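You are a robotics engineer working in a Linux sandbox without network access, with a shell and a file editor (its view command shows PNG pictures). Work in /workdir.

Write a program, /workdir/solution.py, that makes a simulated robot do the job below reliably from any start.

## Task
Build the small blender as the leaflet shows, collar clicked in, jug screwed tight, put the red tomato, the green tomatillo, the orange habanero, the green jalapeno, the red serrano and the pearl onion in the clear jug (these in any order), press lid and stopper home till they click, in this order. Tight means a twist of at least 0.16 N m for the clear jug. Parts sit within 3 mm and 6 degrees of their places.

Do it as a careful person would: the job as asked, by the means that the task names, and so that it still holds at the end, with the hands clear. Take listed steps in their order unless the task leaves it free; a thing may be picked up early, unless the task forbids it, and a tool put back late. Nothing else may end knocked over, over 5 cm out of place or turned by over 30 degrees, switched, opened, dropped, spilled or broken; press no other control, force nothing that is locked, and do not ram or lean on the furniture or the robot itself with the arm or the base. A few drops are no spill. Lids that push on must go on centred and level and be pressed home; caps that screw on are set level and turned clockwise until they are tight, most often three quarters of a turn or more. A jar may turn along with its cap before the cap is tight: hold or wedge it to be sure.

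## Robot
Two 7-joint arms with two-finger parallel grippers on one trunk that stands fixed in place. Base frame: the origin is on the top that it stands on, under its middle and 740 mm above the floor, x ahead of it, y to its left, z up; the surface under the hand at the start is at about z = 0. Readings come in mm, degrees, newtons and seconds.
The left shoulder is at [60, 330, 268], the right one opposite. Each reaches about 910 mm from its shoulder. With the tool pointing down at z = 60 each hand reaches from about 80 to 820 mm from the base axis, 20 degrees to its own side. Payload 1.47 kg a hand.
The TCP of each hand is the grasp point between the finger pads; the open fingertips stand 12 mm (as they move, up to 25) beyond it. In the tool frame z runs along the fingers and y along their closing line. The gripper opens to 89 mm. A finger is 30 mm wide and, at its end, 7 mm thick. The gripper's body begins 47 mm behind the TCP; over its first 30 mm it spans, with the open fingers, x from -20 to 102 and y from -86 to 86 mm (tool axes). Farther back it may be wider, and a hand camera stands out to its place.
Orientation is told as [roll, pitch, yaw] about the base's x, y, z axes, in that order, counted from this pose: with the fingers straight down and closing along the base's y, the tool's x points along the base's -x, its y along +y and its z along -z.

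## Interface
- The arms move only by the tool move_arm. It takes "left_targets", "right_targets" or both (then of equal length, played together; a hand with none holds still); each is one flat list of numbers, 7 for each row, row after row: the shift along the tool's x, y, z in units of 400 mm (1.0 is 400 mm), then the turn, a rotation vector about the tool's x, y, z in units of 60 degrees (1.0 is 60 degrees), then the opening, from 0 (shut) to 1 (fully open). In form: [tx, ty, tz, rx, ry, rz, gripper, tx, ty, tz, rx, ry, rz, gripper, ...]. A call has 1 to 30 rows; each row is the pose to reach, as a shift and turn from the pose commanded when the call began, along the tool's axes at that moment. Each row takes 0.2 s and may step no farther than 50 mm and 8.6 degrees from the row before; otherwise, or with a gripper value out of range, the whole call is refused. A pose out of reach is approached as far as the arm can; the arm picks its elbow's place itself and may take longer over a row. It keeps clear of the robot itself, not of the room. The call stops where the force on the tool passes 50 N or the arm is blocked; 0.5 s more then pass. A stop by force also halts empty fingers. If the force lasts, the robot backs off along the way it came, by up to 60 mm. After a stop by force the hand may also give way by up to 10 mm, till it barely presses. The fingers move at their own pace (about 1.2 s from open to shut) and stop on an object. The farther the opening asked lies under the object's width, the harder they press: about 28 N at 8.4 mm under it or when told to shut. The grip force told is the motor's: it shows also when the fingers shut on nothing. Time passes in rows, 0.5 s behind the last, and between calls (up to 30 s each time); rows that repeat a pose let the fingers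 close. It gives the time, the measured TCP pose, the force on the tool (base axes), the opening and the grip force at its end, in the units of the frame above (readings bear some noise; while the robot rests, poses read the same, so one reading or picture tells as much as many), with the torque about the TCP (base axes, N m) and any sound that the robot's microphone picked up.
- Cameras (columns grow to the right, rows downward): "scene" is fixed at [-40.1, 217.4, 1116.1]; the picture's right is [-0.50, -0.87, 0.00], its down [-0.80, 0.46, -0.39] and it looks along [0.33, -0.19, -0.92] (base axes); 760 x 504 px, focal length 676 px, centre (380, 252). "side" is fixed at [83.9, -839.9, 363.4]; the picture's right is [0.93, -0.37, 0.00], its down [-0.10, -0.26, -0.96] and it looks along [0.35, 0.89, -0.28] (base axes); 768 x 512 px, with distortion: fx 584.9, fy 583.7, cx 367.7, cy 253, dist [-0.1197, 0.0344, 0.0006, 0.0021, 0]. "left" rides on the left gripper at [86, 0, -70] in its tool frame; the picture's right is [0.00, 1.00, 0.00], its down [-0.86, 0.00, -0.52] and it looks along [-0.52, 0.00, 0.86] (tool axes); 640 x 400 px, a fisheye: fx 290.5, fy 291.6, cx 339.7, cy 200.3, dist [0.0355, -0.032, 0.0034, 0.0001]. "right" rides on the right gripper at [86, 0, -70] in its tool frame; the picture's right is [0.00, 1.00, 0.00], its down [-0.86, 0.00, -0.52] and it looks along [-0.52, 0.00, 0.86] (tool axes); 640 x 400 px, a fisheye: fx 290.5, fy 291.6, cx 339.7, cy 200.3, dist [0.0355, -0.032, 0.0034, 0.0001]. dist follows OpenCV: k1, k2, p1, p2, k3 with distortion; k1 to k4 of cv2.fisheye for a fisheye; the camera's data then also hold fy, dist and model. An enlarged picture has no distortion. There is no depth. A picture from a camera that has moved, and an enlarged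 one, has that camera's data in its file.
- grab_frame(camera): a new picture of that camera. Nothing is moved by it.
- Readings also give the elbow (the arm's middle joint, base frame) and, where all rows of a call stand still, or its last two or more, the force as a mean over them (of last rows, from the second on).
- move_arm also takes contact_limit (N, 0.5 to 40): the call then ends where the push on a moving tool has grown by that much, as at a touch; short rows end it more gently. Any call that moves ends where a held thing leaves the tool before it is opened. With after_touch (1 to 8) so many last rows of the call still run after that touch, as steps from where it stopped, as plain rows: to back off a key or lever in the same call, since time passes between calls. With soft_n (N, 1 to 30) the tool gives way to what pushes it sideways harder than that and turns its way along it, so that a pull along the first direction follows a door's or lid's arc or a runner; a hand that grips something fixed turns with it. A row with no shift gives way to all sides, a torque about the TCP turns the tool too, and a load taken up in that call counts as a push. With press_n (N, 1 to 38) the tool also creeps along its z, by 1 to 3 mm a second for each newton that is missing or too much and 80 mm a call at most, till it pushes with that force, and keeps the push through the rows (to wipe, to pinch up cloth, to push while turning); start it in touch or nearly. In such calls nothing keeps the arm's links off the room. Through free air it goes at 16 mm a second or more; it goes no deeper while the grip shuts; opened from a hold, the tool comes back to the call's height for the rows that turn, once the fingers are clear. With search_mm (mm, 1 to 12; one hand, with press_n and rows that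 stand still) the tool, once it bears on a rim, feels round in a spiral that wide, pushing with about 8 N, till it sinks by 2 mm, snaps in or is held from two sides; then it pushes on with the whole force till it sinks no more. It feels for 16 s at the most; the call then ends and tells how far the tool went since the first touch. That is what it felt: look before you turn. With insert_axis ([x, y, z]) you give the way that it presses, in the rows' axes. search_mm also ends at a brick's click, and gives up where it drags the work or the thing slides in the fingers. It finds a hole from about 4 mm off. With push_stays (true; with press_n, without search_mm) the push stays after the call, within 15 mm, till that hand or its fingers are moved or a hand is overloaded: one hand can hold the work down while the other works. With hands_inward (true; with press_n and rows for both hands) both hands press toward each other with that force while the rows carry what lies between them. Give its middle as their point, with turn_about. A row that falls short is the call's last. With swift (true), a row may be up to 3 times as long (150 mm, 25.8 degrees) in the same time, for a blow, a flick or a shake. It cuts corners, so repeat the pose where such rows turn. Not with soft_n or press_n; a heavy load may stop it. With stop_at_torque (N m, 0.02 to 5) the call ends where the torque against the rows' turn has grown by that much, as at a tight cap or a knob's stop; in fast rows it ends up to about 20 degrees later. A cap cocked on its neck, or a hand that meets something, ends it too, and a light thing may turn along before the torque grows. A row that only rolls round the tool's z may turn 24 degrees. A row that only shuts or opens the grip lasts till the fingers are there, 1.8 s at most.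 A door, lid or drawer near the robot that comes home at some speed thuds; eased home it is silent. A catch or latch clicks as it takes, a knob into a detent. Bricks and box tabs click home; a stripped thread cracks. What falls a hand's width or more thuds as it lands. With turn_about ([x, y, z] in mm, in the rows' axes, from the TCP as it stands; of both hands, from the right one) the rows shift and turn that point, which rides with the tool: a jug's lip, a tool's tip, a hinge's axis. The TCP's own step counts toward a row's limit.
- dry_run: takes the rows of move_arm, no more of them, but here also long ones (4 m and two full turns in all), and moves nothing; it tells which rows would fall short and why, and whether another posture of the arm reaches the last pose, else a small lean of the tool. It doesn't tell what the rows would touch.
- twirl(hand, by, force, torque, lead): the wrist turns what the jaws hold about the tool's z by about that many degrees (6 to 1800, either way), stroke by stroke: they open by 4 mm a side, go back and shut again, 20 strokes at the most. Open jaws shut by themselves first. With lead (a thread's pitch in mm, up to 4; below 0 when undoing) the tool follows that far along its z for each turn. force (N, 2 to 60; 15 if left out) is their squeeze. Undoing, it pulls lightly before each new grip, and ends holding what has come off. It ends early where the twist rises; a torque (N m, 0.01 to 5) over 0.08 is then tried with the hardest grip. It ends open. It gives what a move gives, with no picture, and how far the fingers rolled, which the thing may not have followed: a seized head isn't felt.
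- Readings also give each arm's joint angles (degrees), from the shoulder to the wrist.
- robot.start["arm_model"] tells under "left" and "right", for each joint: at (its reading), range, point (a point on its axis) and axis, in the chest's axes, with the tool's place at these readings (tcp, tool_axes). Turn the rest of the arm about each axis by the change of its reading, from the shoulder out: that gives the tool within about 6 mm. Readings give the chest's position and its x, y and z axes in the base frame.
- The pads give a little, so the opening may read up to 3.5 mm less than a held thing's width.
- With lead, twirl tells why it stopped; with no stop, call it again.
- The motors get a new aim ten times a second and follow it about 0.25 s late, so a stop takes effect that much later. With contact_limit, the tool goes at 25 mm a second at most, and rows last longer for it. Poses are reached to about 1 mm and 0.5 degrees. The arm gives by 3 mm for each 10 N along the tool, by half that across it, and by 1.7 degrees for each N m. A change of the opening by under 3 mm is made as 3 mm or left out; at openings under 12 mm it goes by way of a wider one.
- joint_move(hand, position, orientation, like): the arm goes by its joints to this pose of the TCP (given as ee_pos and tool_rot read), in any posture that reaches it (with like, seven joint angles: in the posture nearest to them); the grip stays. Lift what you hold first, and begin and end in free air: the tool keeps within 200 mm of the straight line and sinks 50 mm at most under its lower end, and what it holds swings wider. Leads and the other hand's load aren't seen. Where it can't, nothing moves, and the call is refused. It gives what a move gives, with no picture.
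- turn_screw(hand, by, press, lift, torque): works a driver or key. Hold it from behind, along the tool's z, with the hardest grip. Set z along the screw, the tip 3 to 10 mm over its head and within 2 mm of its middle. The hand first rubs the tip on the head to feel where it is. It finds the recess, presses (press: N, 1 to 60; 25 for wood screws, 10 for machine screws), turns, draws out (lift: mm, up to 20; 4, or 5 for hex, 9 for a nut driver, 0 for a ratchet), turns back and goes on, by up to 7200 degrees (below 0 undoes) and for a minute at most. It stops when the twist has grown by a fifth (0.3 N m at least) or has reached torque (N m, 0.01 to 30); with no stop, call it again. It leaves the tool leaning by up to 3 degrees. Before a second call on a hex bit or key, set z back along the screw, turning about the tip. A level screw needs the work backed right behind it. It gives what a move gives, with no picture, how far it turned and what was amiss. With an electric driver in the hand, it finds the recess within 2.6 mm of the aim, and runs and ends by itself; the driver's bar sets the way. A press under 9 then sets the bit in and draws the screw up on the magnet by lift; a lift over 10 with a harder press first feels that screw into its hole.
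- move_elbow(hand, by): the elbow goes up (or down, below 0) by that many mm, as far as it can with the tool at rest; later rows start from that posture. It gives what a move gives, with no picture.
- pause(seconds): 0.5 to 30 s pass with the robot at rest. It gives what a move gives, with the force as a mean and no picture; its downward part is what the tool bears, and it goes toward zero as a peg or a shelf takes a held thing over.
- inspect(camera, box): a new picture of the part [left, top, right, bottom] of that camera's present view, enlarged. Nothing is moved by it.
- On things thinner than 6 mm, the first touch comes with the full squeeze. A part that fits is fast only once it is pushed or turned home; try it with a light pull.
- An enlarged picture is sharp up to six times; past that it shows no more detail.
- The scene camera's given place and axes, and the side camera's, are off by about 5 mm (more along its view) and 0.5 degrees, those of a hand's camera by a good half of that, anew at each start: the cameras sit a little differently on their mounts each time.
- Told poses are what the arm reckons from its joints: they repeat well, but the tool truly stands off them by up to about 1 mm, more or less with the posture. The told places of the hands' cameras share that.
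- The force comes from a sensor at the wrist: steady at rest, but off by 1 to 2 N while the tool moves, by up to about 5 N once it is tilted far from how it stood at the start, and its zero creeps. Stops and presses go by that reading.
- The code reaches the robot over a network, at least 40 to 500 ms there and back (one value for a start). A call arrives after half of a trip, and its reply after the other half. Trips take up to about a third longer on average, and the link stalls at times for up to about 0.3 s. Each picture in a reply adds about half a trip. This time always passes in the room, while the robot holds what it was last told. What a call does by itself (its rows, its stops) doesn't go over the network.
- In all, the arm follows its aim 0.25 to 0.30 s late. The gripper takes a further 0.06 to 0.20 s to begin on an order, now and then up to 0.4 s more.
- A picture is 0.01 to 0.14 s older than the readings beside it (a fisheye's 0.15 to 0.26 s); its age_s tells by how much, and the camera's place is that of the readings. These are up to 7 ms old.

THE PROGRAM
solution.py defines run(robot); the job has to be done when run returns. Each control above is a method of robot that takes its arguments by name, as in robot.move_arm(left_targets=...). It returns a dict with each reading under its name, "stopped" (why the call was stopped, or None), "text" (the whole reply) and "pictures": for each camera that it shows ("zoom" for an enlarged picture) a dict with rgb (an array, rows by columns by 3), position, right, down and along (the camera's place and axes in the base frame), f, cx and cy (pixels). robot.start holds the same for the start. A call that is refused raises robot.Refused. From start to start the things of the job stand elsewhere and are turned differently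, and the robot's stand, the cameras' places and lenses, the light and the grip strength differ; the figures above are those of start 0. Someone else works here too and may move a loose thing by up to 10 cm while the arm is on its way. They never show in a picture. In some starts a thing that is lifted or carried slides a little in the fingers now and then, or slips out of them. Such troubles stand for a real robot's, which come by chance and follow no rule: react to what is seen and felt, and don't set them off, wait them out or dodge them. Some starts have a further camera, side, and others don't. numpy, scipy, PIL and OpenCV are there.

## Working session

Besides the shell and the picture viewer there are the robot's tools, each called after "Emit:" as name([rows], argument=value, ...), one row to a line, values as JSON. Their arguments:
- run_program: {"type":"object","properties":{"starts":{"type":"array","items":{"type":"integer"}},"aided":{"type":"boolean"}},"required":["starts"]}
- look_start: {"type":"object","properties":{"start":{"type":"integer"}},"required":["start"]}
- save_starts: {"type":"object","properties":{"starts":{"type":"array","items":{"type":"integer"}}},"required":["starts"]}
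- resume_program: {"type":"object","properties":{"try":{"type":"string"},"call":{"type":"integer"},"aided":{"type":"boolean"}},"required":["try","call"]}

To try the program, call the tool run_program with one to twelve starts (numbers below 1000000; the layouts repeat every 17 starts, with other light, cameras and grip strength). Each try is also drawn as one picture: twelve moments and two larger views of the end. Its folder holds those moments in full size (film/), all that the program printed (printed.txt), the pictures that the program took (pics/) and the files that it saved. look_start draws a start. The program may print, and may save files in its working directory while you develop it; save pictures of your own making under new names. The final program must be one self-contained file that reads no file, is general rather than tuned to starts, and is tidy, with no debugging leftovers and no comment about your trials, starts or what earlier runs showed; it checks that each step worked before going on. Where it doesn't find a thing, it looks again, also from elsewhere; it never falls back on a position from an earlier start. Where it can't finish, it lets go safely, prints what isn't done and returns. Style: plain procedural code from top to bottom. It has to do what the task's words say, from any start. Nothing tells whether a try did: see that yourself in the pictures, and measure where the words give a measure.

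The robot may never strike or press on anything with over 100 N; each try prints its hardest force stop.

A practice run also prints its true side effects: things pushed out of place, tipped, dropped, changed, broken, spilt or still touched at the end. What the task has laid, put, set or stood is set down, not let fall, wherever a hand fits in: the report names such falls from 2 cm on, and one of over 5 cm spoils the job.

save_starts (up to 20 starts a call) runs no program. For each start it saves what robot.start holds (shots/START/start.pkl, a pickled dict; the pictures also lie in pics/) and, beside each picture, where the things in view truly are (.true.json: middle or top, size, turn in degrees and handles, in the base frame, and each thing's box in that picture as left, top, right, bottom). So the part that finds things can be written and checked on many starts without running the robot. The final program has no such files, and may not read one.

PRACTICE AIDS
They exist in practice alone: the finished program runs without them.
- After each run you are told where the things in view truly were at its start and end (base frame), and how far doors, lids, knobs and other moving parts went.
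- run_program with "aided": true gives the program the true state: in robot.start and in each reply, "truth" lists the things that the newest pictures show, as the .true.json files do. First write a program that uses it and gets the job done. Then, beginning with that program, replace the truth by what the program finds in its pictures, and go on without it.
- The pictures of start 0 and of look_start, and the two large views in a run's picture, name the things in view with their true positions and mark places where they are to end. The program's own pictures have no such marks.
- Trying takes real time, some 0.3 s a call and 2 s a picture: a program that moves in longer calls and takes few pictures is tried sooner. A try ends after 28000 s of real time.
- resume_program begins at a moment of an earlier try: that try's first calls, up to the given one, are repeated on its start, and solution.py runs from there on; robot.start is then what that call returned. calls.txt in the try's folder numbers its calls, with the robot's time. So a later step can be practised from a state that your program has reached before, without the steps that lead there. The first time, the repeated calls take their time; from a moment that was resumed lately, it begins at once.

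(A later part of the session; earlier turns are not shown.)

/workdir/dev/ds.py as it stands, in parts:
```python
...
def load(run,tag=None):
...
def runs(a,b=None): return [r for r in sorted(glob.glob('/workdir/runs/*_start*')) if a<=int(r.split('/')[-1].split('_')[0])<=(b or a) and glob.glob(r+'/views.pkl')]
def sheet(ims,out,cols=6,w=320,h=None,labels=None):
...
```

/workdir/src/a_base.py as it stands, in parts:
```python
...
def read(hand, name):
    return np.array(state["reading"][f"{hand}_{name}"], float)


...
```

```bash
cd /workdir && cat src/e_sight.py src/f_pick.py
```

```text
# ---------------------------------------------------------------- measuring things where they lie

def tipped(angle, count):
    """No tilt, and a tilt by that angle in each of count directions."""
    return [np.eye(4)] + [turn(carry(turn(Z, way), X), angle) for way in np.arange(count) * 360 / count]


def resting_poses(name, place):
    """The poses in which a part may rest at a spotted place."""
    x, y = place[:2, 3]
    if name == "jug":
        return [shift(x, y, 54) @ turn(Z, bearing(place[:3, 0]) + yaw) @ turn(Y, lean) @ turn(Z, roll) @ shift(0, 0, -75)
                for yaw in range(-15, 16, 3) for lean in (85, 90) for roll in (-60, 60)]
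    feet, tilts = {"motor": ((0, -6, 6), tipped(0, 0)), "rotor": ((7,), tipped(30, 12)),
                   "gasket": ((16, 8, 0), tipped(0, 0))}.get(name, ((8, 0), tipped(7, 6)))
    return [shift(x, y, foot + 12) @ tilt @ shift(0, 0, -12) for tilt in tilts for foot in feet]


def measure(name, poses, view, reach=15, rise=4):
    """A part's pose from its edges, starting from the first and the likeliest of the poses, and its support."""
    lean = {"motor": 0.3, "collar": 4, "rotor": 4, "gasket": 3, "jug": 3}.get(name, 1.5)
    spread = [3, 3, rise, lean, lean, 6 if name == "jug" else 0.01]
    coarse = 1.6 if name == "jug" else 1
    starts = [search_edges(name, pose, view, reach * coarse, max(1.5, reach / 30) * coarse) for pose in poses]
    starts = starts[:1] + sorted(starts[1:], key=lambda start: -start[0])[:7]
    fits = [fit_edges(name, pose, view, spread, 2.5 * coarse) for _, pose in starts]
    pose, support = max(fits, key=lambda fit: fit[1] - 0.008 * min(slant(fit[0]), 10))
    if name == "collar":
        pose = pose @ turn(Z, tab_direction(pose, view))
    return pose, support


def tab_direction(pose, view):
    """The collar's turn at which its tabs show by their edges and by having the colour of its rim."""
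    def colours(points):
        return sample(softened(view, 1.3), project(view, carry(pose, points)))

    rim = np.median(colours(np.insert(oval(27), 2, 20, axis=1)[None]), axis=(0, 1))
    tabs = [(x, y, 7) for x in (-35, -32, 32, 35) for y in (-2, 2)]
    differences = np.linalg.norm(colours([carry(turn(Z, yaw), tabs) for yaw in range(180)]) - rim, axis=-1)
    return np.argmax(find_slots("tabs", pose, view) * np.exp(-differences).mean(1))


def middle_of(name):
    return carry(things[name], Z * {"motor": 92, "jug": 75}.get(name, 12))


def breadth(name):
    return 100 if name == "jug" else max(x + radius for x, radius, _, _ in BULK[name])


def borne_out(name, support):
    return support > {"motor": 0.6, "jug": 0.38}.get(name, 0.5)


def promise(name, score, place):
    """A spotted place's score, less where the blender stands or where the thing was missed before."""
    misses = sum(other == name and np.linalg.norm(point[:2] - place[:2, 3]) < 25 for other, point in state["missed"])
    on_blender = name != "motor" and "motor" in things and np.linalg.norm(place[:2, 3] - things["motor"][:2, 3]) < 65
    return score - 0.1 * misses - on_blender


def sight(name, hand, point, reach, least=0.5):
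    """Looks for a loose thing within reach of a point, from where the hand is; true if it was found."""
    view = close_view(hand, point, reach + breadth(name) + 15)
    found = [(promise(name, score, place) - np.linalg.norm(place[:2, 3] - point[:2]) / 1000, place)
             for score, place in spot(name, [view], point, reach)]
    for score, place in sorted(found, key=lambda item: -item[0])[:3]:
        if score < least:
            break
        if name in VEGETABLES:
            things[name] = placed(place, [*place[:2, 3], 8])
            return True
        pose, support = measure(name, resting_poses(name, place), view)
        if borne_out(name, support):
            things[name] = pose
            return True
    return False


def sight_closely(name, hand):
    """Measures a thing from just above it; false if it isn't where it was."""
    if name in VEGETABLES:
        return sight(name, hand, middle_of(name), 15, 0.35)
    view = close_view(hand, middle_of(name), breadth(name) + 22)
    others = [] if name == "jug" else resting_poses(name, shift(middle_of(name)))
    pose, support = measure(name, [things[name], *others], view, 7)
    if borne_out(name, support):
        things[name] = pose
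    return borne_out(name, support)


def look_at(point, hands, distance, aside=0):
    """Takes one of the hands to where its camera looks steeply down on a point; gives that hand."""
    options = [option(hand, [viewpoint(point, bearing(point - shoulder(hand)) + off, pitch, distance)], FULL_OPENING,
                      ((off - aside) / 40) ** 2 + ((pitch - 15) / 10) ** 2 + np.linalg.norm(point - shoulder(hand)) / 200)
               for hand in hands for off in range(-90, 91, 15) for pitch in (-5, 5, 15, 25)]
    way = start_on(options)
    return way and way["hand"]


def survey(aside=0):
    """Looks over the whole table and notes, for each loose thing, the places where it may lie."""
    views = []
    for hand, side in zip(HANDS, (1, -1)):
        for x, y in (390, 430), (210, 470), (270, 90):
            if look_at(np.array([x, side * y + aside, 0.0]), [hand], 540, aside):
                views.append(wide_view(hand))
    for name in LOOKS.keys() - set(state["built"][1:]):
        found = spot(name, views, np.array([360, -60]), np.array([290, 760]))
        state["leads"][name] = [place[:3, 3] for score, place in found if promise(name, score, place) > 0.4]
        if found and name not in things:
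            place = found[0][1]
            things[name] = resting_poses(name, place)[0] if name in MODELS else place


def locate(name):
    """Finds a loose thing: where it was last seen, where else it may be, and then by searching the table afresh."""
    for aside in 0, 50, -50:
        if aside:
            survey(aside)
        points = [middle_of(name)] if name in things and not aside else []
        points += [lead for lead in state["leads"][name][:4] if all(np.linalg.norm(lead - point) > 60 for point in points)]
        for point in points:
            hand = look_at(point, HANDS, 420, aside)
            if hand and sight(name, hand, point, 110):
                return
    raise Trouble(f"the {name} wasn't found")


def calibrate(hand):
    """Finds how a camera truly sits on its hand, by viewing the motor from three sides; true if it worked."""
    centre = middle_of("motor")
    outward = bearing(centre - shoulder(hand))
    options = []
    for lean in 0, 10, 20, -10:
        tilt = shift(centre) @ turn(carry(turn(Z, outward), Y), -lean) @ shift(-centre)
        for spread in 100, 80, 60:
            for off in -30, 0, 30:
                path = [tilt @ viewpoint(centre, outward + off + side * spread, 0, 155) for side in (-1, 0, 1)]
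                options.append(option(hand, [above(hand, path[0]), *path], FULL_OPENING, abs(lean) / 8 + (100 - spread) / 8))
    way = start_on(options)
    views, poses = [], []
    for pose in way["path"][1:] if way else []:
        move(hand, pose)
        views.append(close_view(hand, centre, 80))
        pose, support = measure("motor", resting_poses("motor", shift(centre)), views[-1])
        if not borne_out("motor", support):
            return False
        poses.append(pose)
    if not way or solve_mount(views, poses) > 0.8:
        state["mount"][hand] = np.eye(4)
        return False
    poses = [measure("motor", [shift(*centre[:2], 0)], view)[0] for view in views]
    slots = sum(find_slots("slots", pose, view) for pose, view in zip(poses, views))
    things["motor"] = shift(*np.mean(poses, axis=0)[:2, 3], 0) @ turn(Z, slots.argmax())
    return True


def get_bearings():
    """Finds the things and sets both cameras right."""
    for hand in HANDS:
        rise(hand)
    survey()
    locate("motor")
    for hand in HANDS:
        for _ in range(3):
            if calibrate(hand):
                break
            locate("motor")
        else:
            state["handicap"][hand] = 50
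    locate("jug")


def sight_blender(hand, reach):
    """Measures the blender by its topmost large part and moves all its parts there; gives the picture, if it shows."""
    name = next(name for name in ("lid", "jug", "motor") if name in state["built"])
    top = Z * MODELS[name]["rings"][0][1]
    view = close_view(hand, carry(things[name], top), 70 + reach)
    for within in sorted({min(5, reach), reach}):
        pose, support = measure(name, [things[name]], view, within, 0.7)
        if borne_out(name, support + 0.1):
            by = (carry(pose, top) - carry(things[name], top)) * [1, 1, 0]
            things[name] = things[name] @ turn(Z, rotation_of(relative(things[name], pose))[2])
            things.update({part: shift(by) @ things[part] for part in state["built"] if part in things})
            return view
    return None


def sight_load(hand, view):
    """Measures how a part lies in the fingers."""
    name, held = state["held"][hand]
    pose, support = measure(name, [view["tool"] @ held], view, 5, 2)
    if support > 0.35:
        if name == "collar":
            pose = pose @ turn(Z, -rotation_of(relative(view["tool"] @ held, pose))[2])
        state["held"][hand] = name, relative(view["tool"], pose)


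# ---------------------------------------------------------------- picking up

# How high on a thing the fingertips go, its width there, and the opening to come with.
GRIPS = {
    "collar": (13, 58, 72), "rotor": (26, 13, 30), "gasket": (0, 5.7, 14), "jug": (0, 9.3, 36),
    "lid": (14, 45.3, 62), "stopper": (13, 37, 54), "tomato": (9, 42, 60), "tomatillo": (7, 37, 56),
    "onion": (7, 34, 54), "habanero": (5, 29, 50), "jalapeno": (1, 22, 44), "serrano": (1, 18, 40),
}


def grips(name):
    """The tool poses, in a thing's frame, by which it can be held, each with a cost."""
    height, width, _ = GRIPS[name]
    if name == "jug":
        return [(turn(Z, around) @ shift(48, 0, 149) @ turn(Y, 6.5) @ shift(0, 0, -4) @ turn(X, lean) @ downward(heading),
                 ((abs(lean) - 45) / 10) ** 2 + 3 * (lean * heading > 0))
                for around in range(40, 321, 10) for lean in (-55, -45, -35, 35, 45, 55) for heading in (90, -90)]
    if name == "gasket":
        return [(turn(Z, heading) @ shift(-3, side * 21.3, 3) @ downward(0, 28) @ shift(12, 0, 3 - tip_reach(width)), 0)
                for heading in range(0, 360, 15) for side in (1, -1)]
    headings = (0, 180) if name in ("collar", "jalapeno", "serrano") else range(0, 360, 15)
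    return [(shift(0, 0, height + 0.2 * abs(pitch)) @ downward(heading, pitch) @ shift(0, 0, -tip_reach(width)),
             (pitch / 4) ** 2) for heading in headings for pitch in (0, -10, 10, -20, 20)]


def way_in(name, grip):
    """The poses through which the tool comes to a grip: to look from, just short of it, and the grip."""
    pose = things[name] @ grip
    near = pose @ shift(0, 0, -45) if name == "jug" else shift(22 * things[name][:3, 2]) @ pose
    return [shift(0, 0, 80 if name == "jug" else 48) @ near, near, pose]


def ways_to_grip(name):
    """The ways to a thing, dearer where the hand would then have a hard time at the blender."""
    choices = [(grip, cost) for grip, cost in grips(name) if (things[name] @ grip)[2, 2] < -0.35]
    options = []
    for hand in HANDS:
        for grip, cost in choices:
            path = way_in(name, grip)
            options.append(option(hand, [above(hand, path[0]), *path], GRIPS[name][2], cost, grip=grip))
    options = rank(options, [name])
    options = [way for hand in HANDS for way in [way for way in options if way["hand"] == hand][:6]]
    for way in options:
        onward = rank(ways_to_seat(name, way["hand"], np.linalg.inv(way["grip"])), [name, *state["built"]])
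        way["cost"] += onward[0]["total"] if onward else np.inf
    return options


def squeeze_gently(hand, width):
    """Closes on soft food by small steps until it is just held."""
    width += 2.5
    for _ in range(14):
        state["opening"][hand] = width
        play(hand, [row(hand, np.eye(4), width + 5), row(hand, np.eye(4))])
        pressure = read(hand, "grasp_force")
        if pressure > 3.5:
            break
        width -= 1.3 if pressure < 0.7 else max(0.4, (4.5 - pressure) / 2.8)


def has_hold(hand, name):
    if name in VEGETABLES:
        return read(hand, "grasp_force") > 1
    return abs(read(hand, "grip_width") - GRIPS[name][1]) < (4.5 if name == "jug" else 3)


def take(name, hand, grip):
    """From above a thing, goes down, grips it and lifts it; true if the hand then has it."""
    height, width, opening = GRIPS[name]
    set_opening(hand, opening)
    _, near, pose = way_in(name, grip)
    if not settle(hand, near, 0.5):
        return False
    if name in VEGETABLES:
        touch(hand, shift(0, 0, -height - 16) @ pose)
        ground = tool(hand)[2, 3] - pose[2, 3] + 8 + height + tip_reach(width) - tip_reach(opening)
        if ground > 13:
            return False
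        move(hand, shift(0, 0, ground - 8) @ pose, hold=1)
        squeeze_gently(hand, width)
    else:
        if touch(hand, pose) and np.linalg.norm(tool(hand)[:3, 3] - pose[:3, 3]) > (8 if name == "jug" else 2.5):
            return False
        set_opening(hand, 0)
    if not has_hold(hand, name):
        return False
    state["origin"] = tool(hand)
    state["held"][hand] = name, relative(tool(hand), things.pop(name))
    nudge(hand, 25 * Z, pace=8)
    nudge(hand, 100 * Z, pace=25)
    return has_hold(hand, name)


def let_go(hand, opening):
    set_opening(hand, opening)
    state["held"][hand] = None


def lose(name, hand):
    """After a miss or a slip: opens, backs off, and notes where to look for the thing."""
    if state["held"][hand]:
        below = (tool(hand) @ state["held"][hand][1])[:2, 3]
        state["leads"][name] = [np.array([*below, 20]), np.array([*state["origin"][:2, 3], 20])]
    let_go(hand, GRIPS[name][2])
    move(hand, tool(hand) @ shift(0, 0, -45))
    rise(hand)
    set_opening(hand, FULL_OPENING)


def pick_up(name):
    """Finds a thing and lifts it; gives the hand that holds it."""
    for _ in range(6):
        locate(name)
        way = start_on(ways_to_grip(name), [name])
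        if not way:
            continue
        hand = way["hand"]
        if move(hand, way["path"][1]) and sight_closely(name, hand):
            grip = min((grip for grip, _ in grips(name)),
                       key=lambda grip: np.linalg.norm((things[name] @ grip - way["path"][-1]) * [50, 50, 50, 1]))
            if take(name, hand, grip):
                return hand
        if name in things:
            state["missed"].append((name, middle_of(name)))
        lose(name, hand)
    raise Trouble(f"the {name} couldn't be picked up")
```

```bash
cd /workdir && cat src/g_place.py src/h_run.py; cat dev/log.py dev/dbg.py dev/ds.py
```

```text
# ---------------------------------------------------------------- setting in place

# Heights over the table of a part's foot: when let go, when just clear of its seat, and while it is lined up.
SEATS = {"collar": (93, 106, 135), "rotor": (86, 104, 135), "gasket": (113, 120, 145), "jug": (109, 116, 140),
         "lid": (247, 257, 315), "stopper": (266, 278, 305)}
RIM_HEIGHT = 253.3


def axis_point(height):
    """A point on the blender's axis, taken from the part that is nearest to that height."""
    name = next(name for name in ("lid", "jug", "motor") if name in state["built"])
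    return np.array([*carry(things[name], Z * (height - things[name][2, 3]))[:2], height])


def seat_for(name, held, yaw):
    """The tool's pose when a thing is where it is to be let go."""
    if name in VEGETABLES:
        return shift(axis_point(RIM_HEIGHT - 29)) @ downward(yaw)
    return shift(axis_point(SEATS[name][0])) @ turn(Z, yaw + bearing(things["motor"][:3, 0])) @ np.linalg.inv(held)


def orbited(pose, by):
    centre = axis_point(pose[2, 3])
    return shift(centre) @ turn(Z, by) @ shift(-centre) @ pose


def ways_to_seat(name, hand, held):
    options = []
    for yaw in (0, 180) if name == "collar" else range(0, 360, 15):
        pose = seat_for(name, held, yaw)
        hover = shift(0, 0, 90 if name in VEGETABLES else SEATS[name][2] - SEATS[name][0]) @ pose
        path = [above(hand, hover), hover, pose] + [orbited(pose, by) for by in (-35, -70) if name == "jug"]
        options.append(option(hand, path, GRIPS[name][1], yaw=yaw))
    return options


def bring(name, hand):
    """Carries a thing over its seat and gives the tool's pose for letting it go; None if it slipped out."""
    for _ in range(4):
        way = start_on(ways_to_seat(name, hand, state["held"][hand][1]), state["built"])
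        before = axis_point(0)
        if not has_hold(hand, name):
            return None
        if not way or not sight_blender(hand, 110) or np.linalg.norm(axis_point(0) - before) > 15:
            continue
        if name not in VEGETABLES:
            move(hand, shift(axis_point(0) - before) @ way["path"][1])
            view = sight_blender(hand, 5)
            if not view:
                continue
            sight_load(hand, close_view(hand, carry(tool(hand) @ state["held"][hand][1], Z * (75 if name == "jug" else 12)),
                                        breadth(name) + 20))
        return seat_for(name, state["held"][hand][1], way["yaw"]) if has_hold(hand, name) else None
    raise Trouble(f"the {name} couldn't be lined up with the blender")


def hops(rings):
    """Small sideways offsets, nearest first."""
    return [np.zeros(2)] + [offset for ring in range(1, rings + 1) for offset in oval(0.9 * ring, count=2 + 4 * ring)]


def lower(name, hand, goal):
    """Lowers a part onto its seat, lifting and trying beside it while it lands on an edge; true once it is in."""
    rest, clear, _ = SEATS[name]
    for offset in hops(4 if name == "jug" else 2):
        aim = shift(offset, 0) @ goal
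        settle(hand, shift(0, 0, clear - rest) @ aim)
        touch(hand, shift(0, 0, -3) @ aim)
        if not has_hold(hand, name):
            return False
        if tool(hand)[2, 3] < goal[2, 3] + {"gasket": 5, "jug": 2}.get(name, 2.5) and (name != "jug" or catch_thread(hand)):
            return True
    return False


def put_in(name):
    """Takes a thing to its place in the blender and lets go of it there; gives the hand, still at that place."""
    for _ in range(4):
        hand = pick_up(name)
        goal = bring(name, hand)
        if goal is not None and name in VEGETABLES:
            move(hand, shift(0, 0, 50) @ goal)
            touch(hand, goal, 4)
            if has_hold(hand, name) and tool(hand)[2, 3] < goal[2, 3] + 15:
                let_go(hand, state["opening"][hand] + 6)
                state["built"].append(name)
                return hand
        elif goal is not None and lower(name, hand, goal):
            things[name] = tool(hand) @ state["held"][hand][1]
            nudge(hand, Z * (2 if name == "gasket" else 0.5))
            let_go(hand, GRIPS[name][1] + {"gasket": 5.5, "jug": 22}.get(name, 11))
            state["built"].append(name)
            return hand
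        if has_hold(hand, name):
            raise Trouble(f"the {name} wouldn't go into its place")
        lose(name, hand)
    raise Trouble(f"the {name} kept slipping out of the hand")


def withdraw(hand):
    """Backs the empty hand out along its fingers and opens it in free air."""
    move(hand, tool(hand) @ shift(0, 0, -60), 15)
    rise(hand)
    set_opening(hand, FULL_OPENING)


def press_home(name, hand, height, opening):
    """Presses a part's face at that height down with the fingertips, harder step by step, until it clicks."""
    heading = bearing(tool(hand)[:3, 0])
    nudge(hand, 30 * Z, pace=10)
    set_opening(hand, opening)
    for off in 0, 40, -40:
        pose = shift(axis_point(height + tip_reach(opening))) @ downward(heading + off)
        move(hand, shift(0, 0, 28) @ pose)
        settle(hand, shift(0, 0, 8) @ pose)
        touch(hand, shift(0, 0, -2) @ pose)
        state["heard"] = ""
        for push in range(6, 37, 5):
            wait(hand, 4, press_n=push, soft_n=2)
            if "snap" in state["heard"] or "click" in state["heard"]:
                return withdraw(hand)
        nudge(hand, 28 * Z, pace=5)
    raise Trouble(f"the {name} didn't click home")


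# ---------------------------------------------------------------- screwing the jug on

def twist(hand):
    """The torque with which the jug resists a clockwise turn, in N m, plus the sensor's offset."""
    lever = (tool(hand)[:3, 3] - axis_point(RIM_HEIGHT)) / 1000
    return (read(hand, "ft_torque") + np.cross(lever, read(hand, "contact_force")))[2]


def orbit(hand, by, **options):
    """Turns the held jug about its axis, pressing it down lightly and giving way sideways."""
    start = tool(hand)
    up, count = start[2, :3], int(abs(by) / 4.01) + 1
    rows = [row(hand, turn(up, by * min(i / count, 1))) for i in range(1, count + 3)]
    centre = carry(np.linalg.inv(start), axis_point(112))
    play(hand, rows, turn_about=centre.tolist(), insert_axis=(-up).tolist(), press_n=2, soft_n=2, **options)
    return rotation_of(tool(hand) @ np.linalg.inv(start))[2]


def catch_thread(hand):
    """Gives the jug a first part turn and tries it with a light pull; true if the thread holds it."""
    turned = sum(orbit(hand, -20, stop_at_torque=0.2) for _ in range(3))
    pose = tool(hand)
    if touch(hand, shift(0, 0, 7) @ pose, 4):
        move(hand, pose, 2, hold=1)
        return True
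    move(hand, orbited(tool(hand), -turned / 2))
    move(hand, orbited(tool(hand), -turned / 2))
    return False


def rim_pinch(around, heading):
    return things["jug"] @ turn(Z, around) @ shift(49.8, 0, 147.3) @ turn(Y, 5) @ downward(heading)


def screw_tight():
    """Turns the jug clockwise by its rim, stroke by stroke, until the twist shows that it is tight."""
    for _ in range(6):
        options = []
        for around in range(40, 321, 20):
            for heading in 90, -90:
                pose = rim_pinch(around, heading)
                path = [shift(0, 0, 70) @ pose, *(orbited(pose, -by) for by in range(0, 141, 35))]
                options += [option(hand, [above(hand, path[0]), *path], 30, pinch=(around, heading)) for hand in HANDS]
        way = start_on(options, state["built"])
        hand = way and way["hand"]
        if not way or not sight_blender(hand, 110):
            continue
        move(hand, shift(0, 0, 70) @ rim_pinch(*way["pinch"]))
        sight_blender(hand, 5)
        set_opening(hand, 30)
        settle(hand, shift(0, 0, 25) @ rim_pinch(*way["pinch"]), 0.6)
        blocked = touch(hand, rim_pinch(*way["pinch"]))
        wait(hand)
        offset, turned, torque = twist(hand), 0, 0
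        if not blocked and 3 < set_opening(hand, 0) < 9:
            for _ in range(24):
                by = orbit(hand, -4 if torque > 0.1 else -20, stop_at_torque=0.12)
                things["jug"] = orbited(things["jug"], by)
                turned, torque = turned - by, twist(hand) - offset
                if torque > 0.27 or (turned > 125 and torque < 0.1) or turned > 170:
                    break
        set_opening(hand, 30)
        withdraw(hand)
        if torque > 0.27:
            return
    raise Trouble("the jug didn't come tight")


# ---------------------------------------------------------------- the job

def fit_collar():
    press_home("collar", put_in("collar"), 97, 6)


def fit_rotor():
    withdraw(put_in("rotor"))


def fit_gasket():
    hand = put_in("gasket")
    nudge(hand, 40 * Z, pace=8)
    withdraw(hand)


def fit_jug():
    withdraw(put_in("jug"))
    screw_tight()


def add_vegetable(name):
    withdraw(put_in(name))


def fit_lid():
    press_home("lid", put_in("lid"), 260, 62)


def fit_stopper():
    press_home("stopper", put_in("stopper"), 290, 6)


def put_back(hand):
    """Sets what a hand still holds down where it came from."""
    name = state["held"][hand][0]
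    rise(hand)
    hover = shift(0, 0, 40) @ state["origin"]
    if start_on([option(hand, [above(hand, hover), hover], GRIPS[name][1])]):
        move(hand, hover)
        touch(hand, shift(0, 0, -5) @ state["origin"])
        lose(name, hand)


def run(robot):
    begin(robot)
    steps = [("looking the table over", get_bearings), ("clicking the collar in", fit_collar),
             ("setting the rotor in", fit_rotor), ("laying the gasket in", fit_gasket), ("screwing the jug on", fit_jug),
             *((f"putting the {name} in", lambda name=name: add_vegetable(name)) for name in VEGETABLES),
             ("pressing the lid home", fit_lid), ("pressing the stopper home", fit_stopper)]
    try:
        while steps:
            steps[0][1]()
            steps.pop(0)
        print("The blender is built, filled and closed.")
    except (Trouble, robot.Refused) as trouble:
        print(f"Stopped because {trouble}. Not done: {', '.join(what for what, _ in steps)}.")
    for hand in HANDS:
        if state["held"][hand]:
            put_back(hand)
        park(hand)
# logging wrappers (dev only)
import functools,traceback
def T(): return state['reading']['time_s']
def _mid(n,P): return carry(P,[0,0,{'jug':75,'motor':92}.get(n,12)])
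def _err(n,P):
    if n not in TRUE or P is None: return ''
    t=RAW[n]
    if n=='jug': return f"ctr-err {carry(P,[23,0,74.7])-t['centre']} yaw {wrap(bearing(P[:,0])-t['yaw']):.0f} tilt {slant(P):.1f}/{t['tilt']}"
    return f"err {_mid(n,P)-_mid(n,TRUE[n])} tilt {slant(P):.1f}/{t['tilt']}"+(f" yaw {wrap(bearing(P[:,0])-t['yaw'],180):.0f}" if n in('collar','motor','jalapeno','serrano') else '')
def _tr(n):
    t=RAW.get(n); return f"TRUE {n} {t['centre']} yaw {t['yaw']} tilt {t['tilt']} z {t['foot_top_z']}" if t and 'centre' in t else ''
def logged(name,before=None,after=None):
    f=globals()[name]
    @functools.wraps(f)
    def g(*a,**k):
        TAG.append(name+' '+' '.join(x for x in a if isinstance(x,str)))
        if before: before(*a,**k)
        try: r=f(*a,**k)
        finally: tag=TAG.pop()
        if after:
            try: s=after(r,*a,**k)
            except Exception as e: s=f'logerr {e!r}'
            if s is not None: print(f"{T():6.0f} {'  '*(len(TAG)-1)}{tag}: {s}")
        return r
    globals()[name]=g
NV=[0]
def _keep(r,*a,**k):
    NV[0]+=1; keep(r,TAG[-1],no=NV[0],things={k:v.copy() for k,v in things.items()},t=T())
logged('close_view',after=_keep); logged('wide_view',after=_keep)
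logged('survey',after=lambda r,*a:' '.join(f"{n[:4]}:"+','.join('%d'%np.linalg.norm((p-_mid(n,TRUE[n]))[:2]) for p in L[:2]) for n,L in sorted(state['leads'].items()) if n in TRUE and n!='leaflet'))
logged('measure',after=lambda r,n,*a,**k:f"#{NV[0]} sup {r[1]:.2f} {_err(n,r[0])}")
logged('sight',after=lambda r,n,*a,**k:f"#{NV[0]} {r} {_err(n,things.get(n))}" if n in VEGETABLES or not r else None)
logged('sight_closely'); logged('sight_load'); logged('sight_blender')
logged('solve_mount',after=lambda r,*a:f"{r:.2f}")
logged('calibrate',after=lambda r,h:f"{r} {_err('motor',things['motor'])}")
logged('swing',after=lambda r,h,p,j:None if r else f'refused {p[:3,3]} {j}')
logged('reaches',after=lambda r,*a:None if r else 'falls short')
logged('start_on',after=lambda r,o,*a:'NO WAY of %d'%len(o) if not r else (f"{r['hand']} total {r['total']:.1f} { {k:r[k] for k in r if k in ('yaw','pinch')} } z-axis {r['path'][-1][:3,2]} x-axis {r['path'][-1][:3,0]}" if len(r['path'])>1 else None))
logged('take',after=lambda r,n,h,g:f"{r} w={read(h,'grip_width')} f={read(h,'grasp_force')} {_tr(n)}")
logged('touch',after=lambda r,h,g,*a:f"{r} short {tool(h)[:3,3]-g[:3,3]} F {force(h)} "+(_tr(state['held'][h][0]) if state['held'][h] else ''))
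logged('orbit',after=lambda r,h,by,**k:f"{r:.1f} twist {twist(h):.3f} F {force(h)} z {tool(h)[2,3]:.1f} {_tr('jug')} m {RAW.get('motor',{}).get('yaw')}")
for _n in('bring','lower','catch_thread'): logged(_n,after=lambda r,*a:str(r is not None and r is not False))
logged('lose',after=lambda r,n,h:_tr(n)); logged('pick_up'); logged('locate')
logged('put_in',after=lambda r,n:_tr(n)); logged('press_home',after=lambda r,n,*a:_tr(n)); logged('screw_tight',after=lambda r:_tr('jug')+_tr('gasket'))
def _snap(n):
    def b(*a,**k):
        with open('states.pkl','ab') as f: pickle.dump((n+' '+' '.join(x for x in a if isinstance(x,str)),T(),{k:v for k,v in state.items() if k not in('robot','reading')},dict(things)),f)
    return b
for _n in('fit_collar','fit_rotor','fit_gasket','fit_jug','screw_tight','add_vegetable','fit_lid','fit_stopper'): logged(_n,before=_snap(_n),after=lambda r,*a:'done '+' | '.join(_tr(n) for n in state['built'][-1:]))


# ======== dev only
import sys,pickle,time
sys.path.insert(0,'/workdir/dev')
from gt import true_poses, truth_file, TN
np.set_printoptions(precision=2,suppress=True,linewidth=200)
LOG=[]; TRUE={}; TAG=['']; RAW={}
_call=call
def call(name,**k):
    r=_call(name,**k)
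    t=r.get('truth')
    if t:
        t=t['things'] if isinstance(t,dict) else t
        TRUE.update(true_poses(t)); RAW.update({TN.get(x['name'],x['name']):x for x in t})
    if 'left_ee_pos' in r and ((r['stopped'] and not ('contact_limit' in k and 'force on th' in r['stopped'])) or 'out of reach' in r['text'] or r.get('heard')):
        print(f"      [{name} t={r['time_s']} stop={str(r['stopped'])[:100]} reach={'out of reach' in r['text']} heard={r.get('heard')}]")
    return r
def keep(v,tag,**k):
    d=dict(v); d['rgb']=cv2.imencode('.png',np.ascontiguousarray(v['rgb']))[1]; d.update(tag=tag,true=dict(TRUE),raw=dict(RAW),mount=state['mount'][v['hand']].copy(),width=float(read(v['hand'],'grip_width')),**k)
    with open('views.pkl','ab') as f: pickle.dump(d,f)
    return v
def start_no():
    import os
    return int(os.getcwd().split('start')[-1])
import sys,glob,pickle,cv2,numpy as np,re
sys.path.insert(0,'/workdir/dev')
_src=''.join(open(f).read() for f in sorted(glob.glob('/workdir/src/*.py')))
exec(compile(_src,'src','exec'))
from gt import *
np.set_printoptions(precision=2,suppress=True,linewidth=200)
class _R0: start=pickle.load(open('/workdir/shots/1/start.pkl','rb'))
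begin(_R0)
def load(run,tag=None):
    out=[]
    with open(f'{run}/views.pkl','rb') as f:
        while True:
            try: v=pickle.load(f)
            except EOFError: break
            if tag and not re.match(tag,v['tag']): continue
            v['rgb']=cv2.imdecode(v['rgb'],1); v['run']=run; v['start']=int(run.split('start')[-1]); out.append(v)
    return out
def runs(a,b=None): return [r for r in sorted(glob.glob('/workdir/runs/*_start*')) if a<=int(r.split('/')[-1].split('_')[0])<=(b or a) and glob.glob(r+'/views.pkl')]
def sheet(ims,out,cols=6,w=320,h=None,labels=None):
    h=h or w; T=[]
    for k,i in enumerate(ims):
        if i.ndim==2: i=np.dstack([i]*3)
        i=np.ascontiguousarray(np.clip(i,0,255).astype(np.uint8)); s=min(w/i.shape[1],h/i.shape[0]); i=cv2.resize(i,None,fx=s,fy=s,interpolation=cv2.INTER_AREA)
        c=np.zeros((h,w,3),np.uint8); c[:i.shape[0],:i.shape[1]]=i[:h,:w]
        if labels: cv2.putText(c,str(labels[k]),(3,13),0,0.45,(0,0,0),3); cv2.putText(c,str(labels[k]),(3,13),0,0.45,(255,255,0),1)
        T.append(c)
    while len(T)%cols: T.append(np.zeros_like(T[0]))
    cv2.imwrite('/workdir/my/'+out,np.vstack([np.hstack(T[i:i+cols]) for i in range(0,len(T),cols)])[...,::-1])
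def draw(v,name,pose,gamma=0.65,img=None):
    im=np.ascontiguousarray((255*(v['rgb']/255.)**gamma).astype(np.uint8)) if img is None else img
    P,T,W=visible_edges(name,pose,v)
    for p,w in zip(project(v,carry(pose,P)),W):
        if w>0 and np.all(abs(p)<3000): cv2.circle(im,(int(p[0]*8),int(p[1]*8)),10,(255,0,255),-1,cv2.LINE_AA,3)
    return im
def reset():
    for h in HANDS: state['mount'][h]=np.eye(4)
def mvals(h,v):
    seat=shift(v['camera'][:3,3]); M=np.linalg.inv(seat)@state['mount'][h]@seat
    return np.r_[M[:3,3],rotation_of(M)]
RUN={int(r.split('start')[-1]):r for r in runs(32,34)}
import os
MO=pickle.load(open('/workdir/my/mounts.pkl','rb')) if os.path.exists('/workdir/my/mounts.pkl') else {}
def use(v):
    state['mount'][v['hand']]=v['mount'] if not np.allclose(v['mount'],np.eye(4)) else MO.get((v['start'],v['hand']),np.eye(4)); return v
```

```bash
cd /workdir && ls runs/035_start4 runs/035_start1; sed -n 70,200p runs/035_start4/printed.txt | cut -c1-230
```

```text
runs/035_start1:
calls.txt
film.png
printed.txt
solution.py
states.pkl
views.pkl

runs/035_start4:
calls.txt
film.png
printed.txt
solution.py
states.pkl
views.pkl
   296   put_in gasket: TRUE gasket [324.0, 82.0, 106.0] yaw -123.0 tilt 12 z [97.0, 115.0]
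   304 fit_gasket : done TRUE gasket [324.0, 82.0, 106.0] yaw -123.0 tilt 12 z [97.0, 115.0]
   310           measure jug: #30 sup 0.61 ctr-err [ 2.1   0.23 -0.24] yaw -0 tilt 84.7/85
   317       start_on : left total 1.2 {} z-axis [-0.61  0.61 -0.51] x-axis [0.58 0.78 0.24]
   320         measure jug: #31 sup 0.69 ctr-err [ 2.   -0.53 -0.03] yaw -0 tilt 84.5/85
   328         touch left: False short [0.25 0.29 0.4 ] F [ 0.5  0.6 -0.2] 
   333       take jug left: True w=9.2 f=28.0 TRUE jug [432.0, 442.0, 167.0] yaw -1.0 tilt 83 z [78.0, 256.0]
   338       start_on : left total 0.1 {'yaw': 315} z-axis [-0.46  0.53 -0.71] x-axis [ 0.35 -0.62 -0.7 ]
   339         measure motor: #32 sup 0.62 err [ 0.07 -0.76  0.07] tilt 0.0/0 yaw -1
   342         measure motor: #33 sup 0.53 err [ 0.33 -0.46  0.17] tilt 0.1/0 yaw -1
   344         measure jug: #34 sup 0.58 ctr-err [ 1.97 -0.63 -0.32] yaw -0 tilt 1.1/1
   344     bring jug left: True
   352       touch left: True short [0.01 0.47 6.09] F [ 0.8  0.8 -0.1] TRUE jug [339.0, 65.0, 187.0] yaw -45.0 tilt 0 z [112.0, 262.0]
   361       touch left: True short [0.21 0.47 6.39] F [0.3 0.3 0.1] TRUE jug [341.0, 65.0, 187.0] yaw -44.0 tilt 0 z [112.0, 262.0]
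   364       touch left: True short [0.16 0.09 5.89] F [0.5 0.4 0.4] TRUE jug [339.0, 65.0, 187.0] yaw -45.0 tilt 1 z [111.0, 262.0]
   373       touch left: True short [0.56 0.79 4.79] F [ 0.9  0.1 -0.1] TRUE jug [339.0, 66.0, 186.0] yaw -45.0 tilt 0 z [110.0, 261.0]
   375         orbit left: -19.9 twist 0.029 F [ 0.41 -0.21  0.  ] z 255.6 TRUE jug [333.0, 61.0, 186.0] yaw -64.0 tilt 1 z [110.0, 262.0] m -179.0
   378         orbit left: -20.1 twist 0.046 F [ 0.82 -0.05  0.09] z 255.9 TRUE jug [326.0, 59.0, 185.0] yaw -85.0 tilt 0 z [110.0, 260.0] m -179.0
   380         orbit left: -19.6 twist 0.082 F [ 0.95 -0.53  0.79] z 255.6 TRUE jug [319.0, 60.0, 185.0] yaw -104.0 tilt 0 z [110.0, 260.0] m -179.0
   381         touch left: False short [-0.4  0.2 -0.6] F [ 0.6  0.3 -2.2] TRUE jug [319.0, 61.0, 191.0] yaw -104.0 tilt 0 z [116.0, 266.0]
   385       catch_thread left: False
   394       touch left: True short [-0.29  0.37  6.29] F [0.4 0.5 0. ] TRUE jug [338.0, 65.0, 187.0] yaw -45.0 tilt 0 z [112.0, 262.0]
   402       touch left: True short [ 0.76 -0.35  6.49] F [ 1.1  0.3 -2. ] TRUE jug [339.0, 64.0, 187.0] yaw -45.0 tilt 0 z [112.0, 262.0]
   410       touch left: True short [-0.04 -0.15  6.59] F [ 0.7  0.1 -2.3] TRUE jug [340.0, 64.0, 187.0] yaw -45.0 tilt 0 z [112.0, 262.0]
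   419       touch left: True short [-0.29  0.87  6.19] F [0.7 0.5 0. ] TRUE jug [341.0, 65.0, 187.0] yaw -45.0 tilt 0 z [112.0, 262.0]
   428       touch left: True short [-0.25  0.32  3.89] F [-0.1  0.1 -0.3] TRUE jug [340.0, 66.0, 185.0] yaw -45.0 tilt 0 z [110.0, 260.0]
   430         orbit left: -19.4 twist -0.083 F [ 0.24 -1.04 -1.33] z 254.3 TRUE jug [333.0, 61.0, 183.0] yaw -64.0 tilt 0 z [109.0, 258.0] m 180.0
   433         orbit left: -19.8 twist -0.012 F [-0.72  0.13  1.02] z 253.8 TRUE jug [326.0, 59.0, 183.0] yaw -84.0 tilt 0 z [108.0, 258.0] m 180.0
   435         orbit left: -19.0 twist 0.043 F [-0.26 -1.09 -0.2 ] z 253.8 TRUE jug [318.0, 60.0, 183.0] yaw -104.0 tilt 0 z [108.0, 258.0] m 180.0
   436         touch left: True short [ 0.   0.  -6.9] F [ 1.  -0.2 -0.7] TRUE jug [318.0, 60.0, 183.0] yaw -103.0 tilt 0 z [108.0, 258.0]
   438       catch_thread left: True
   438     lower jug left: True
   440   put_in jug: TRUE jug [318.0, 60.0, 183.0] yaw -104.0 tilt 0 z [108.0, 257.0]
   449       start_on : left total 0.7 {'pinch': (40, 90)} z-axis [ 0.03 -0.12 -0.99] x-axis [-0.4  -0.91  0.1 ]
   450         measure jug: #35 sup 0.50 ctr-err [ 1.27 -0.61 -2.95] yaw 2 tilt 5.1/0
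   453         measure jug: #36 sup 0.43 ctr-err [-1.72 -0.07 -4.68] yaw 3 tilt 5.4/0
   463       touch left: False short [-0.39 -0.04 -0.1 ] F [ 0.3 -0.1 -0.3] 
   468       orbit left: -20.1 twist 0.097 F [ 3.85 -4.19  1.52] z 252.9 TRUE jug [309.0, 59.0, 183.0] yaw -115.0 tilt 1 z [107.0, 259.0] m 176.0
   470       orbit left: -18.3 twist 0.097 F [ 2.96 -5.17  1.94] z 252.9 TRUE jug [302.0, 61.0, 183.0] yaw -133.0 tilt 1 z [107.0, 258.0] m 172.0
   472       orbit left: -19.2 twist 0.065 F [ 2.06 -5.06  1.88] z 253.1 TRUE jug [295.0, 66.0, 183.0] yaw -153.0 tilt 1 z [107.0, 259.0] m 168.0
   475       orbit left: -19.5 twist 0.060 F [-0.77 -4.77  2.48] z 253.6 TRUE jug [290.0, 73.0, 183.0] yaw -172.0 tilt 2 z [106.0, 260.0] m 165.0
   477       orbit left: -19.6 twist 0.037 F [-1.99 -3.92  3.46] z 254.0 TRUE jug [289.0, 82.0, 183.0] yaw 168.0 tilt 2 z [106.0, 260.0] m 162.0
   479       orbit left: -20.3 twist -0.006 F [-3.13 -3.29  3.14] z 253.9 TRUE jug [291.0, 90.0, 183.0] yaw 148.0 tilt 3 z [105.0, 261.0] m 161.0
   481       orbit left: -20.1 twist 0.147 F [ 0.43 -4.2   2.29] z 253.1 TRUE jug [297.0, 98.0, 183.0] yaw 128.0 tilt 4 z [103.0, 263.0] m 160.0
   483       orbit left: -4.3 twist 0.096 F [-0.18 -3.37  1.59] z 252.9 TRUE jug [298.0, 98.0, 182.0] yaw 123.0 tilt 3 z [103.0, 262.0] m 160.0
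   494       start_on : left total 0.4 {'pinch': (180, 90)} z-axis [ 0.07  0.06 -1.  ] x-axis [-0.39 -0.92 -0.08]
   496         measure jug: #37 sup 0.34 ctr-err [17.52 18.83 -1.75] yaw 4 tilt 5.3/0
   499         measure jug: #38 sup 0.24 ctr-err [20.67 18.27 -1.81] yaw 3 tilt 5.0/0
   509       touch left: True short [-0.05 -0.04 26.34] F [ 1.6 -0.5  1.8] 
   518       start_on : left total 0.4 {'pinch': (180, 90)} z-axis [ 0.07  0.06 -1.  ] x-axis [-0.38 -0.92 -0.08]
   519         measure jug: #39 sup 0.37 ctr-err [15.75 17.01 -1.92] yaw 7 tilt 4.8/0
   522         measure jug: #40 sup 0.27 ctr-err [15.5  15.02 -1.7 ] yaw 5 tilt 5.3/0
   532       touch left: True short [-0.35 -0.4  26.58] F [ 1.3 -0.6  2.2] 
   542       start_on : left total 0.5 {'pinch': (180, 90)} z-axis [ 0.07  0.06 -1.  ] x-axis [-0.35 -0.93 -0.08]
   543         measure jug: #41 sup 0.37 ctr-err [15.41 18.18 -1.87] yaw 7 tilt 4.2/0
   546         measure jug: #42 sup 0.28 ctr-err [15.42 15.16 -2.68] yaw 6 tilt 5.3/0
   552       touch left: True short [ 0.3  -0.31 25.21] F [-0.9  0.3  0.8] 
   562       start_on : left total 0.5 {'pinch': (180, 90)} z-axis [ 0.07  0.06 -1.  ] x-axis [-0.36 -0.93 -0.08]
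   563         measure jug: #43 sup 0.37 ctr-err [14.63 17.14 -2.04] yaw 10 tilt 4.0/0
   566         measure jug: #44 sup 0.23 ctr-err [17.29 18.24 -2.31] yaw 10 tilt 4.7/0
   573       touch left: True short [-0.32 -0.22 24.54] F [-1.   0.4  0.1] 
   583       start_on : left total 0.5 {'pinch': (180, 90)} z-axis [ 0.07  0.07 -1.  ] x-axis [-0.33 -0.94 -0.08]
   584         measure jug: #45 sup 0.38 ctr-err [14.47 18.24 -1.89] yaw 10 tilt 4.5/0
   587         measure jug: #46 sup 0.23 ctr-err [17.72 18.58 -2.2 ] yaw 10 tilt 5.4/0
   597       touch left: True short [ 1.16  0.24 26.48] F [-0.5  0.3  2.4] 
Stopped because the jug didn't come tight. Not done: screwing the jug on, putting the tomato in, putting the tomatillo in, putting the onion in, putting the habanero in, putting the jalapeno in, putting the serrano in, pressing th
```

```bash
cd /workdir && cat dev/gt.py; ls dev; ls start0/pics; df -h /workdir | tail -1
```

```text
# truth -> part poses (dev only)
import json,glob,numpy as np
from scipy.spatial.transform import Rotation as _R
TN={'teal motor unit':'motor','black jug collar':'collar','steel rotor':'rotor','red gasket':'gasket','clear jug':'jug','teal jug lid':'lid','black lid stopper':'stopper','red tomato':'tomato','green tomatillo':'tomatillo','orange habanero':'habanero','green jalapeno':'jalapeno','red serrano':'serrano','pearl onion':'onion','blender leaflet':'leaflet','yellow prep board':'board'}
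def _rot(ax,a): return _R.from_rotvec(np.array(ax,float)*a,degrees=True).as_matrix()
def truth_file(n):
    return [t for f in glob.glob(f'/workdir/shots/{n%17}/pics/*.true.json') for t in json.load(open(f))['things']]
def true_poses(lst):
    out={}
    for t in lst:
        if t['name'] not in TN or 'centre' not in t: continue
        n=TN[t['name']]; c=np.array(t['centre'],float); P=np.eye(4); R=_rot([0,0,1],t['yaw'])
        if n=='jug':
            if t['tilt']>45: R=_rot([0,0,1],t['yaw']+2)@_rot([1,0,0],t['tilt'])@_rot([0,0,1],-25)
            c=c-R@[22.7,0,75]
        elif n=='motor': c=c+R@[0,3.5,0]; c[2]=0
        else: c[2]-=t['size'][2]/2
        P[:3,:3]=R; P[:3,3]=c; out[n]=P
    return out
__pycache__
c1.py
dbg.py
dims.py
dims2.py
ds.py
e1.py
e10.py
e11.py
e12.py
e13.py
e14.py
e15.py
e16.py
e17.py
e18.py
e19.py
e2.py
e20.py
e21.py
e22.py
e23.py
e24.py
e3.py
e4.py
e5.py
e6.py
e7.py
e8.py
e9.py
gt.py
k1.py
k2.py
k3.py
k4.py
lib0.py
log.py
mont.py
t1.py
t10.py
t11.py
t12.py
t13.py
t14.py
t2.py
t3.py
t4.py
t5.py
t6.py
t7.py
t8.py
t9.py
000_left.json
000_left.png
000_right.json
000_right.png
000_scene.json
000_scene.png
000_side.json
000_side.png
/dev/vda        252G  1.9G   80G   3% /
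```

```bash
cd /workdir && python3 - <<'E'
import re
s=open('dev/dbg.py').read()
s=s.replace("LOG=[]; TRUE={}","import builtins\ndef log(*a):\n    with open('log.txt','a') as f: builtins.print(*a,file=f)\nLOG=[]; TRUE={}")
s=s.replace('        print(f"      [{name}','        log(f"      [{name}')
open('dev/dbg.py','w').write(s)
s=open('dev/log.py').read()
s=s.replace('if s is not None: print(','if s is not None: log(')
open('dev/log.py','w').write(s)
E
cat > dev/t15.py <<'E'
exec(open('/workdir/dev/ds.py').read())
V=[v for r in runs(35) for v in load(r) if v['tag'].startswith(('sight_blender','sight_load'))]
print([(v['start'],v['no'],v['tag']) for v in V])
V=[v for v in V if v['start']==4][:18]
sheet([(255*(v['rgb']/255.)**0.7) for v in V],'m1.png',6,320,260,[f"{v['no']} {v['tag'][:12]}" for v in V])
E
python3 dev/t15.py
```

```text
[(1, 19, 'sight_blender left'), (1, 20, 'sight_blender left'), (1, 24, 'sight_blender right'), (1, 25, 'sight_blender right'), (1, 29, 'sight_blender right'), (1, 30, 'sight_blender right'), (1, 31, 'sight_blender right'), (1, 32, 'sight_blender right'), (1, 33, 'sight_blender right'), (4, 17, 'sight_blender left'), (4, 18, 'sight_blender left'), (4, 22, 'sight_blender left'), (4, 23, 'sight_blender left'), (4, 27, 'sight_blender right'), (4, 28, 'sight_blender right'), (4, 32, 'sight_blender left'), (4, 33, 'sight_blender left'), (4, 35, 'sight_blender left'), (4, 36, 'sight_blender left'), (4, 37, 'sight_blender left'), (4, 38, 'sight_blender left'), (4, 39, 'sight_blender left'), (4, 40, 'sight_blender left'), (4, 41, 'sight_blender left'), (4, 42, 'sight_blender left'), (4, 43, 'sight_blender left'), (4, 44, 'sight_blender left'), (4, 45, 'sight_blender left'), (4, 46, 'sight_blender left')]
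```

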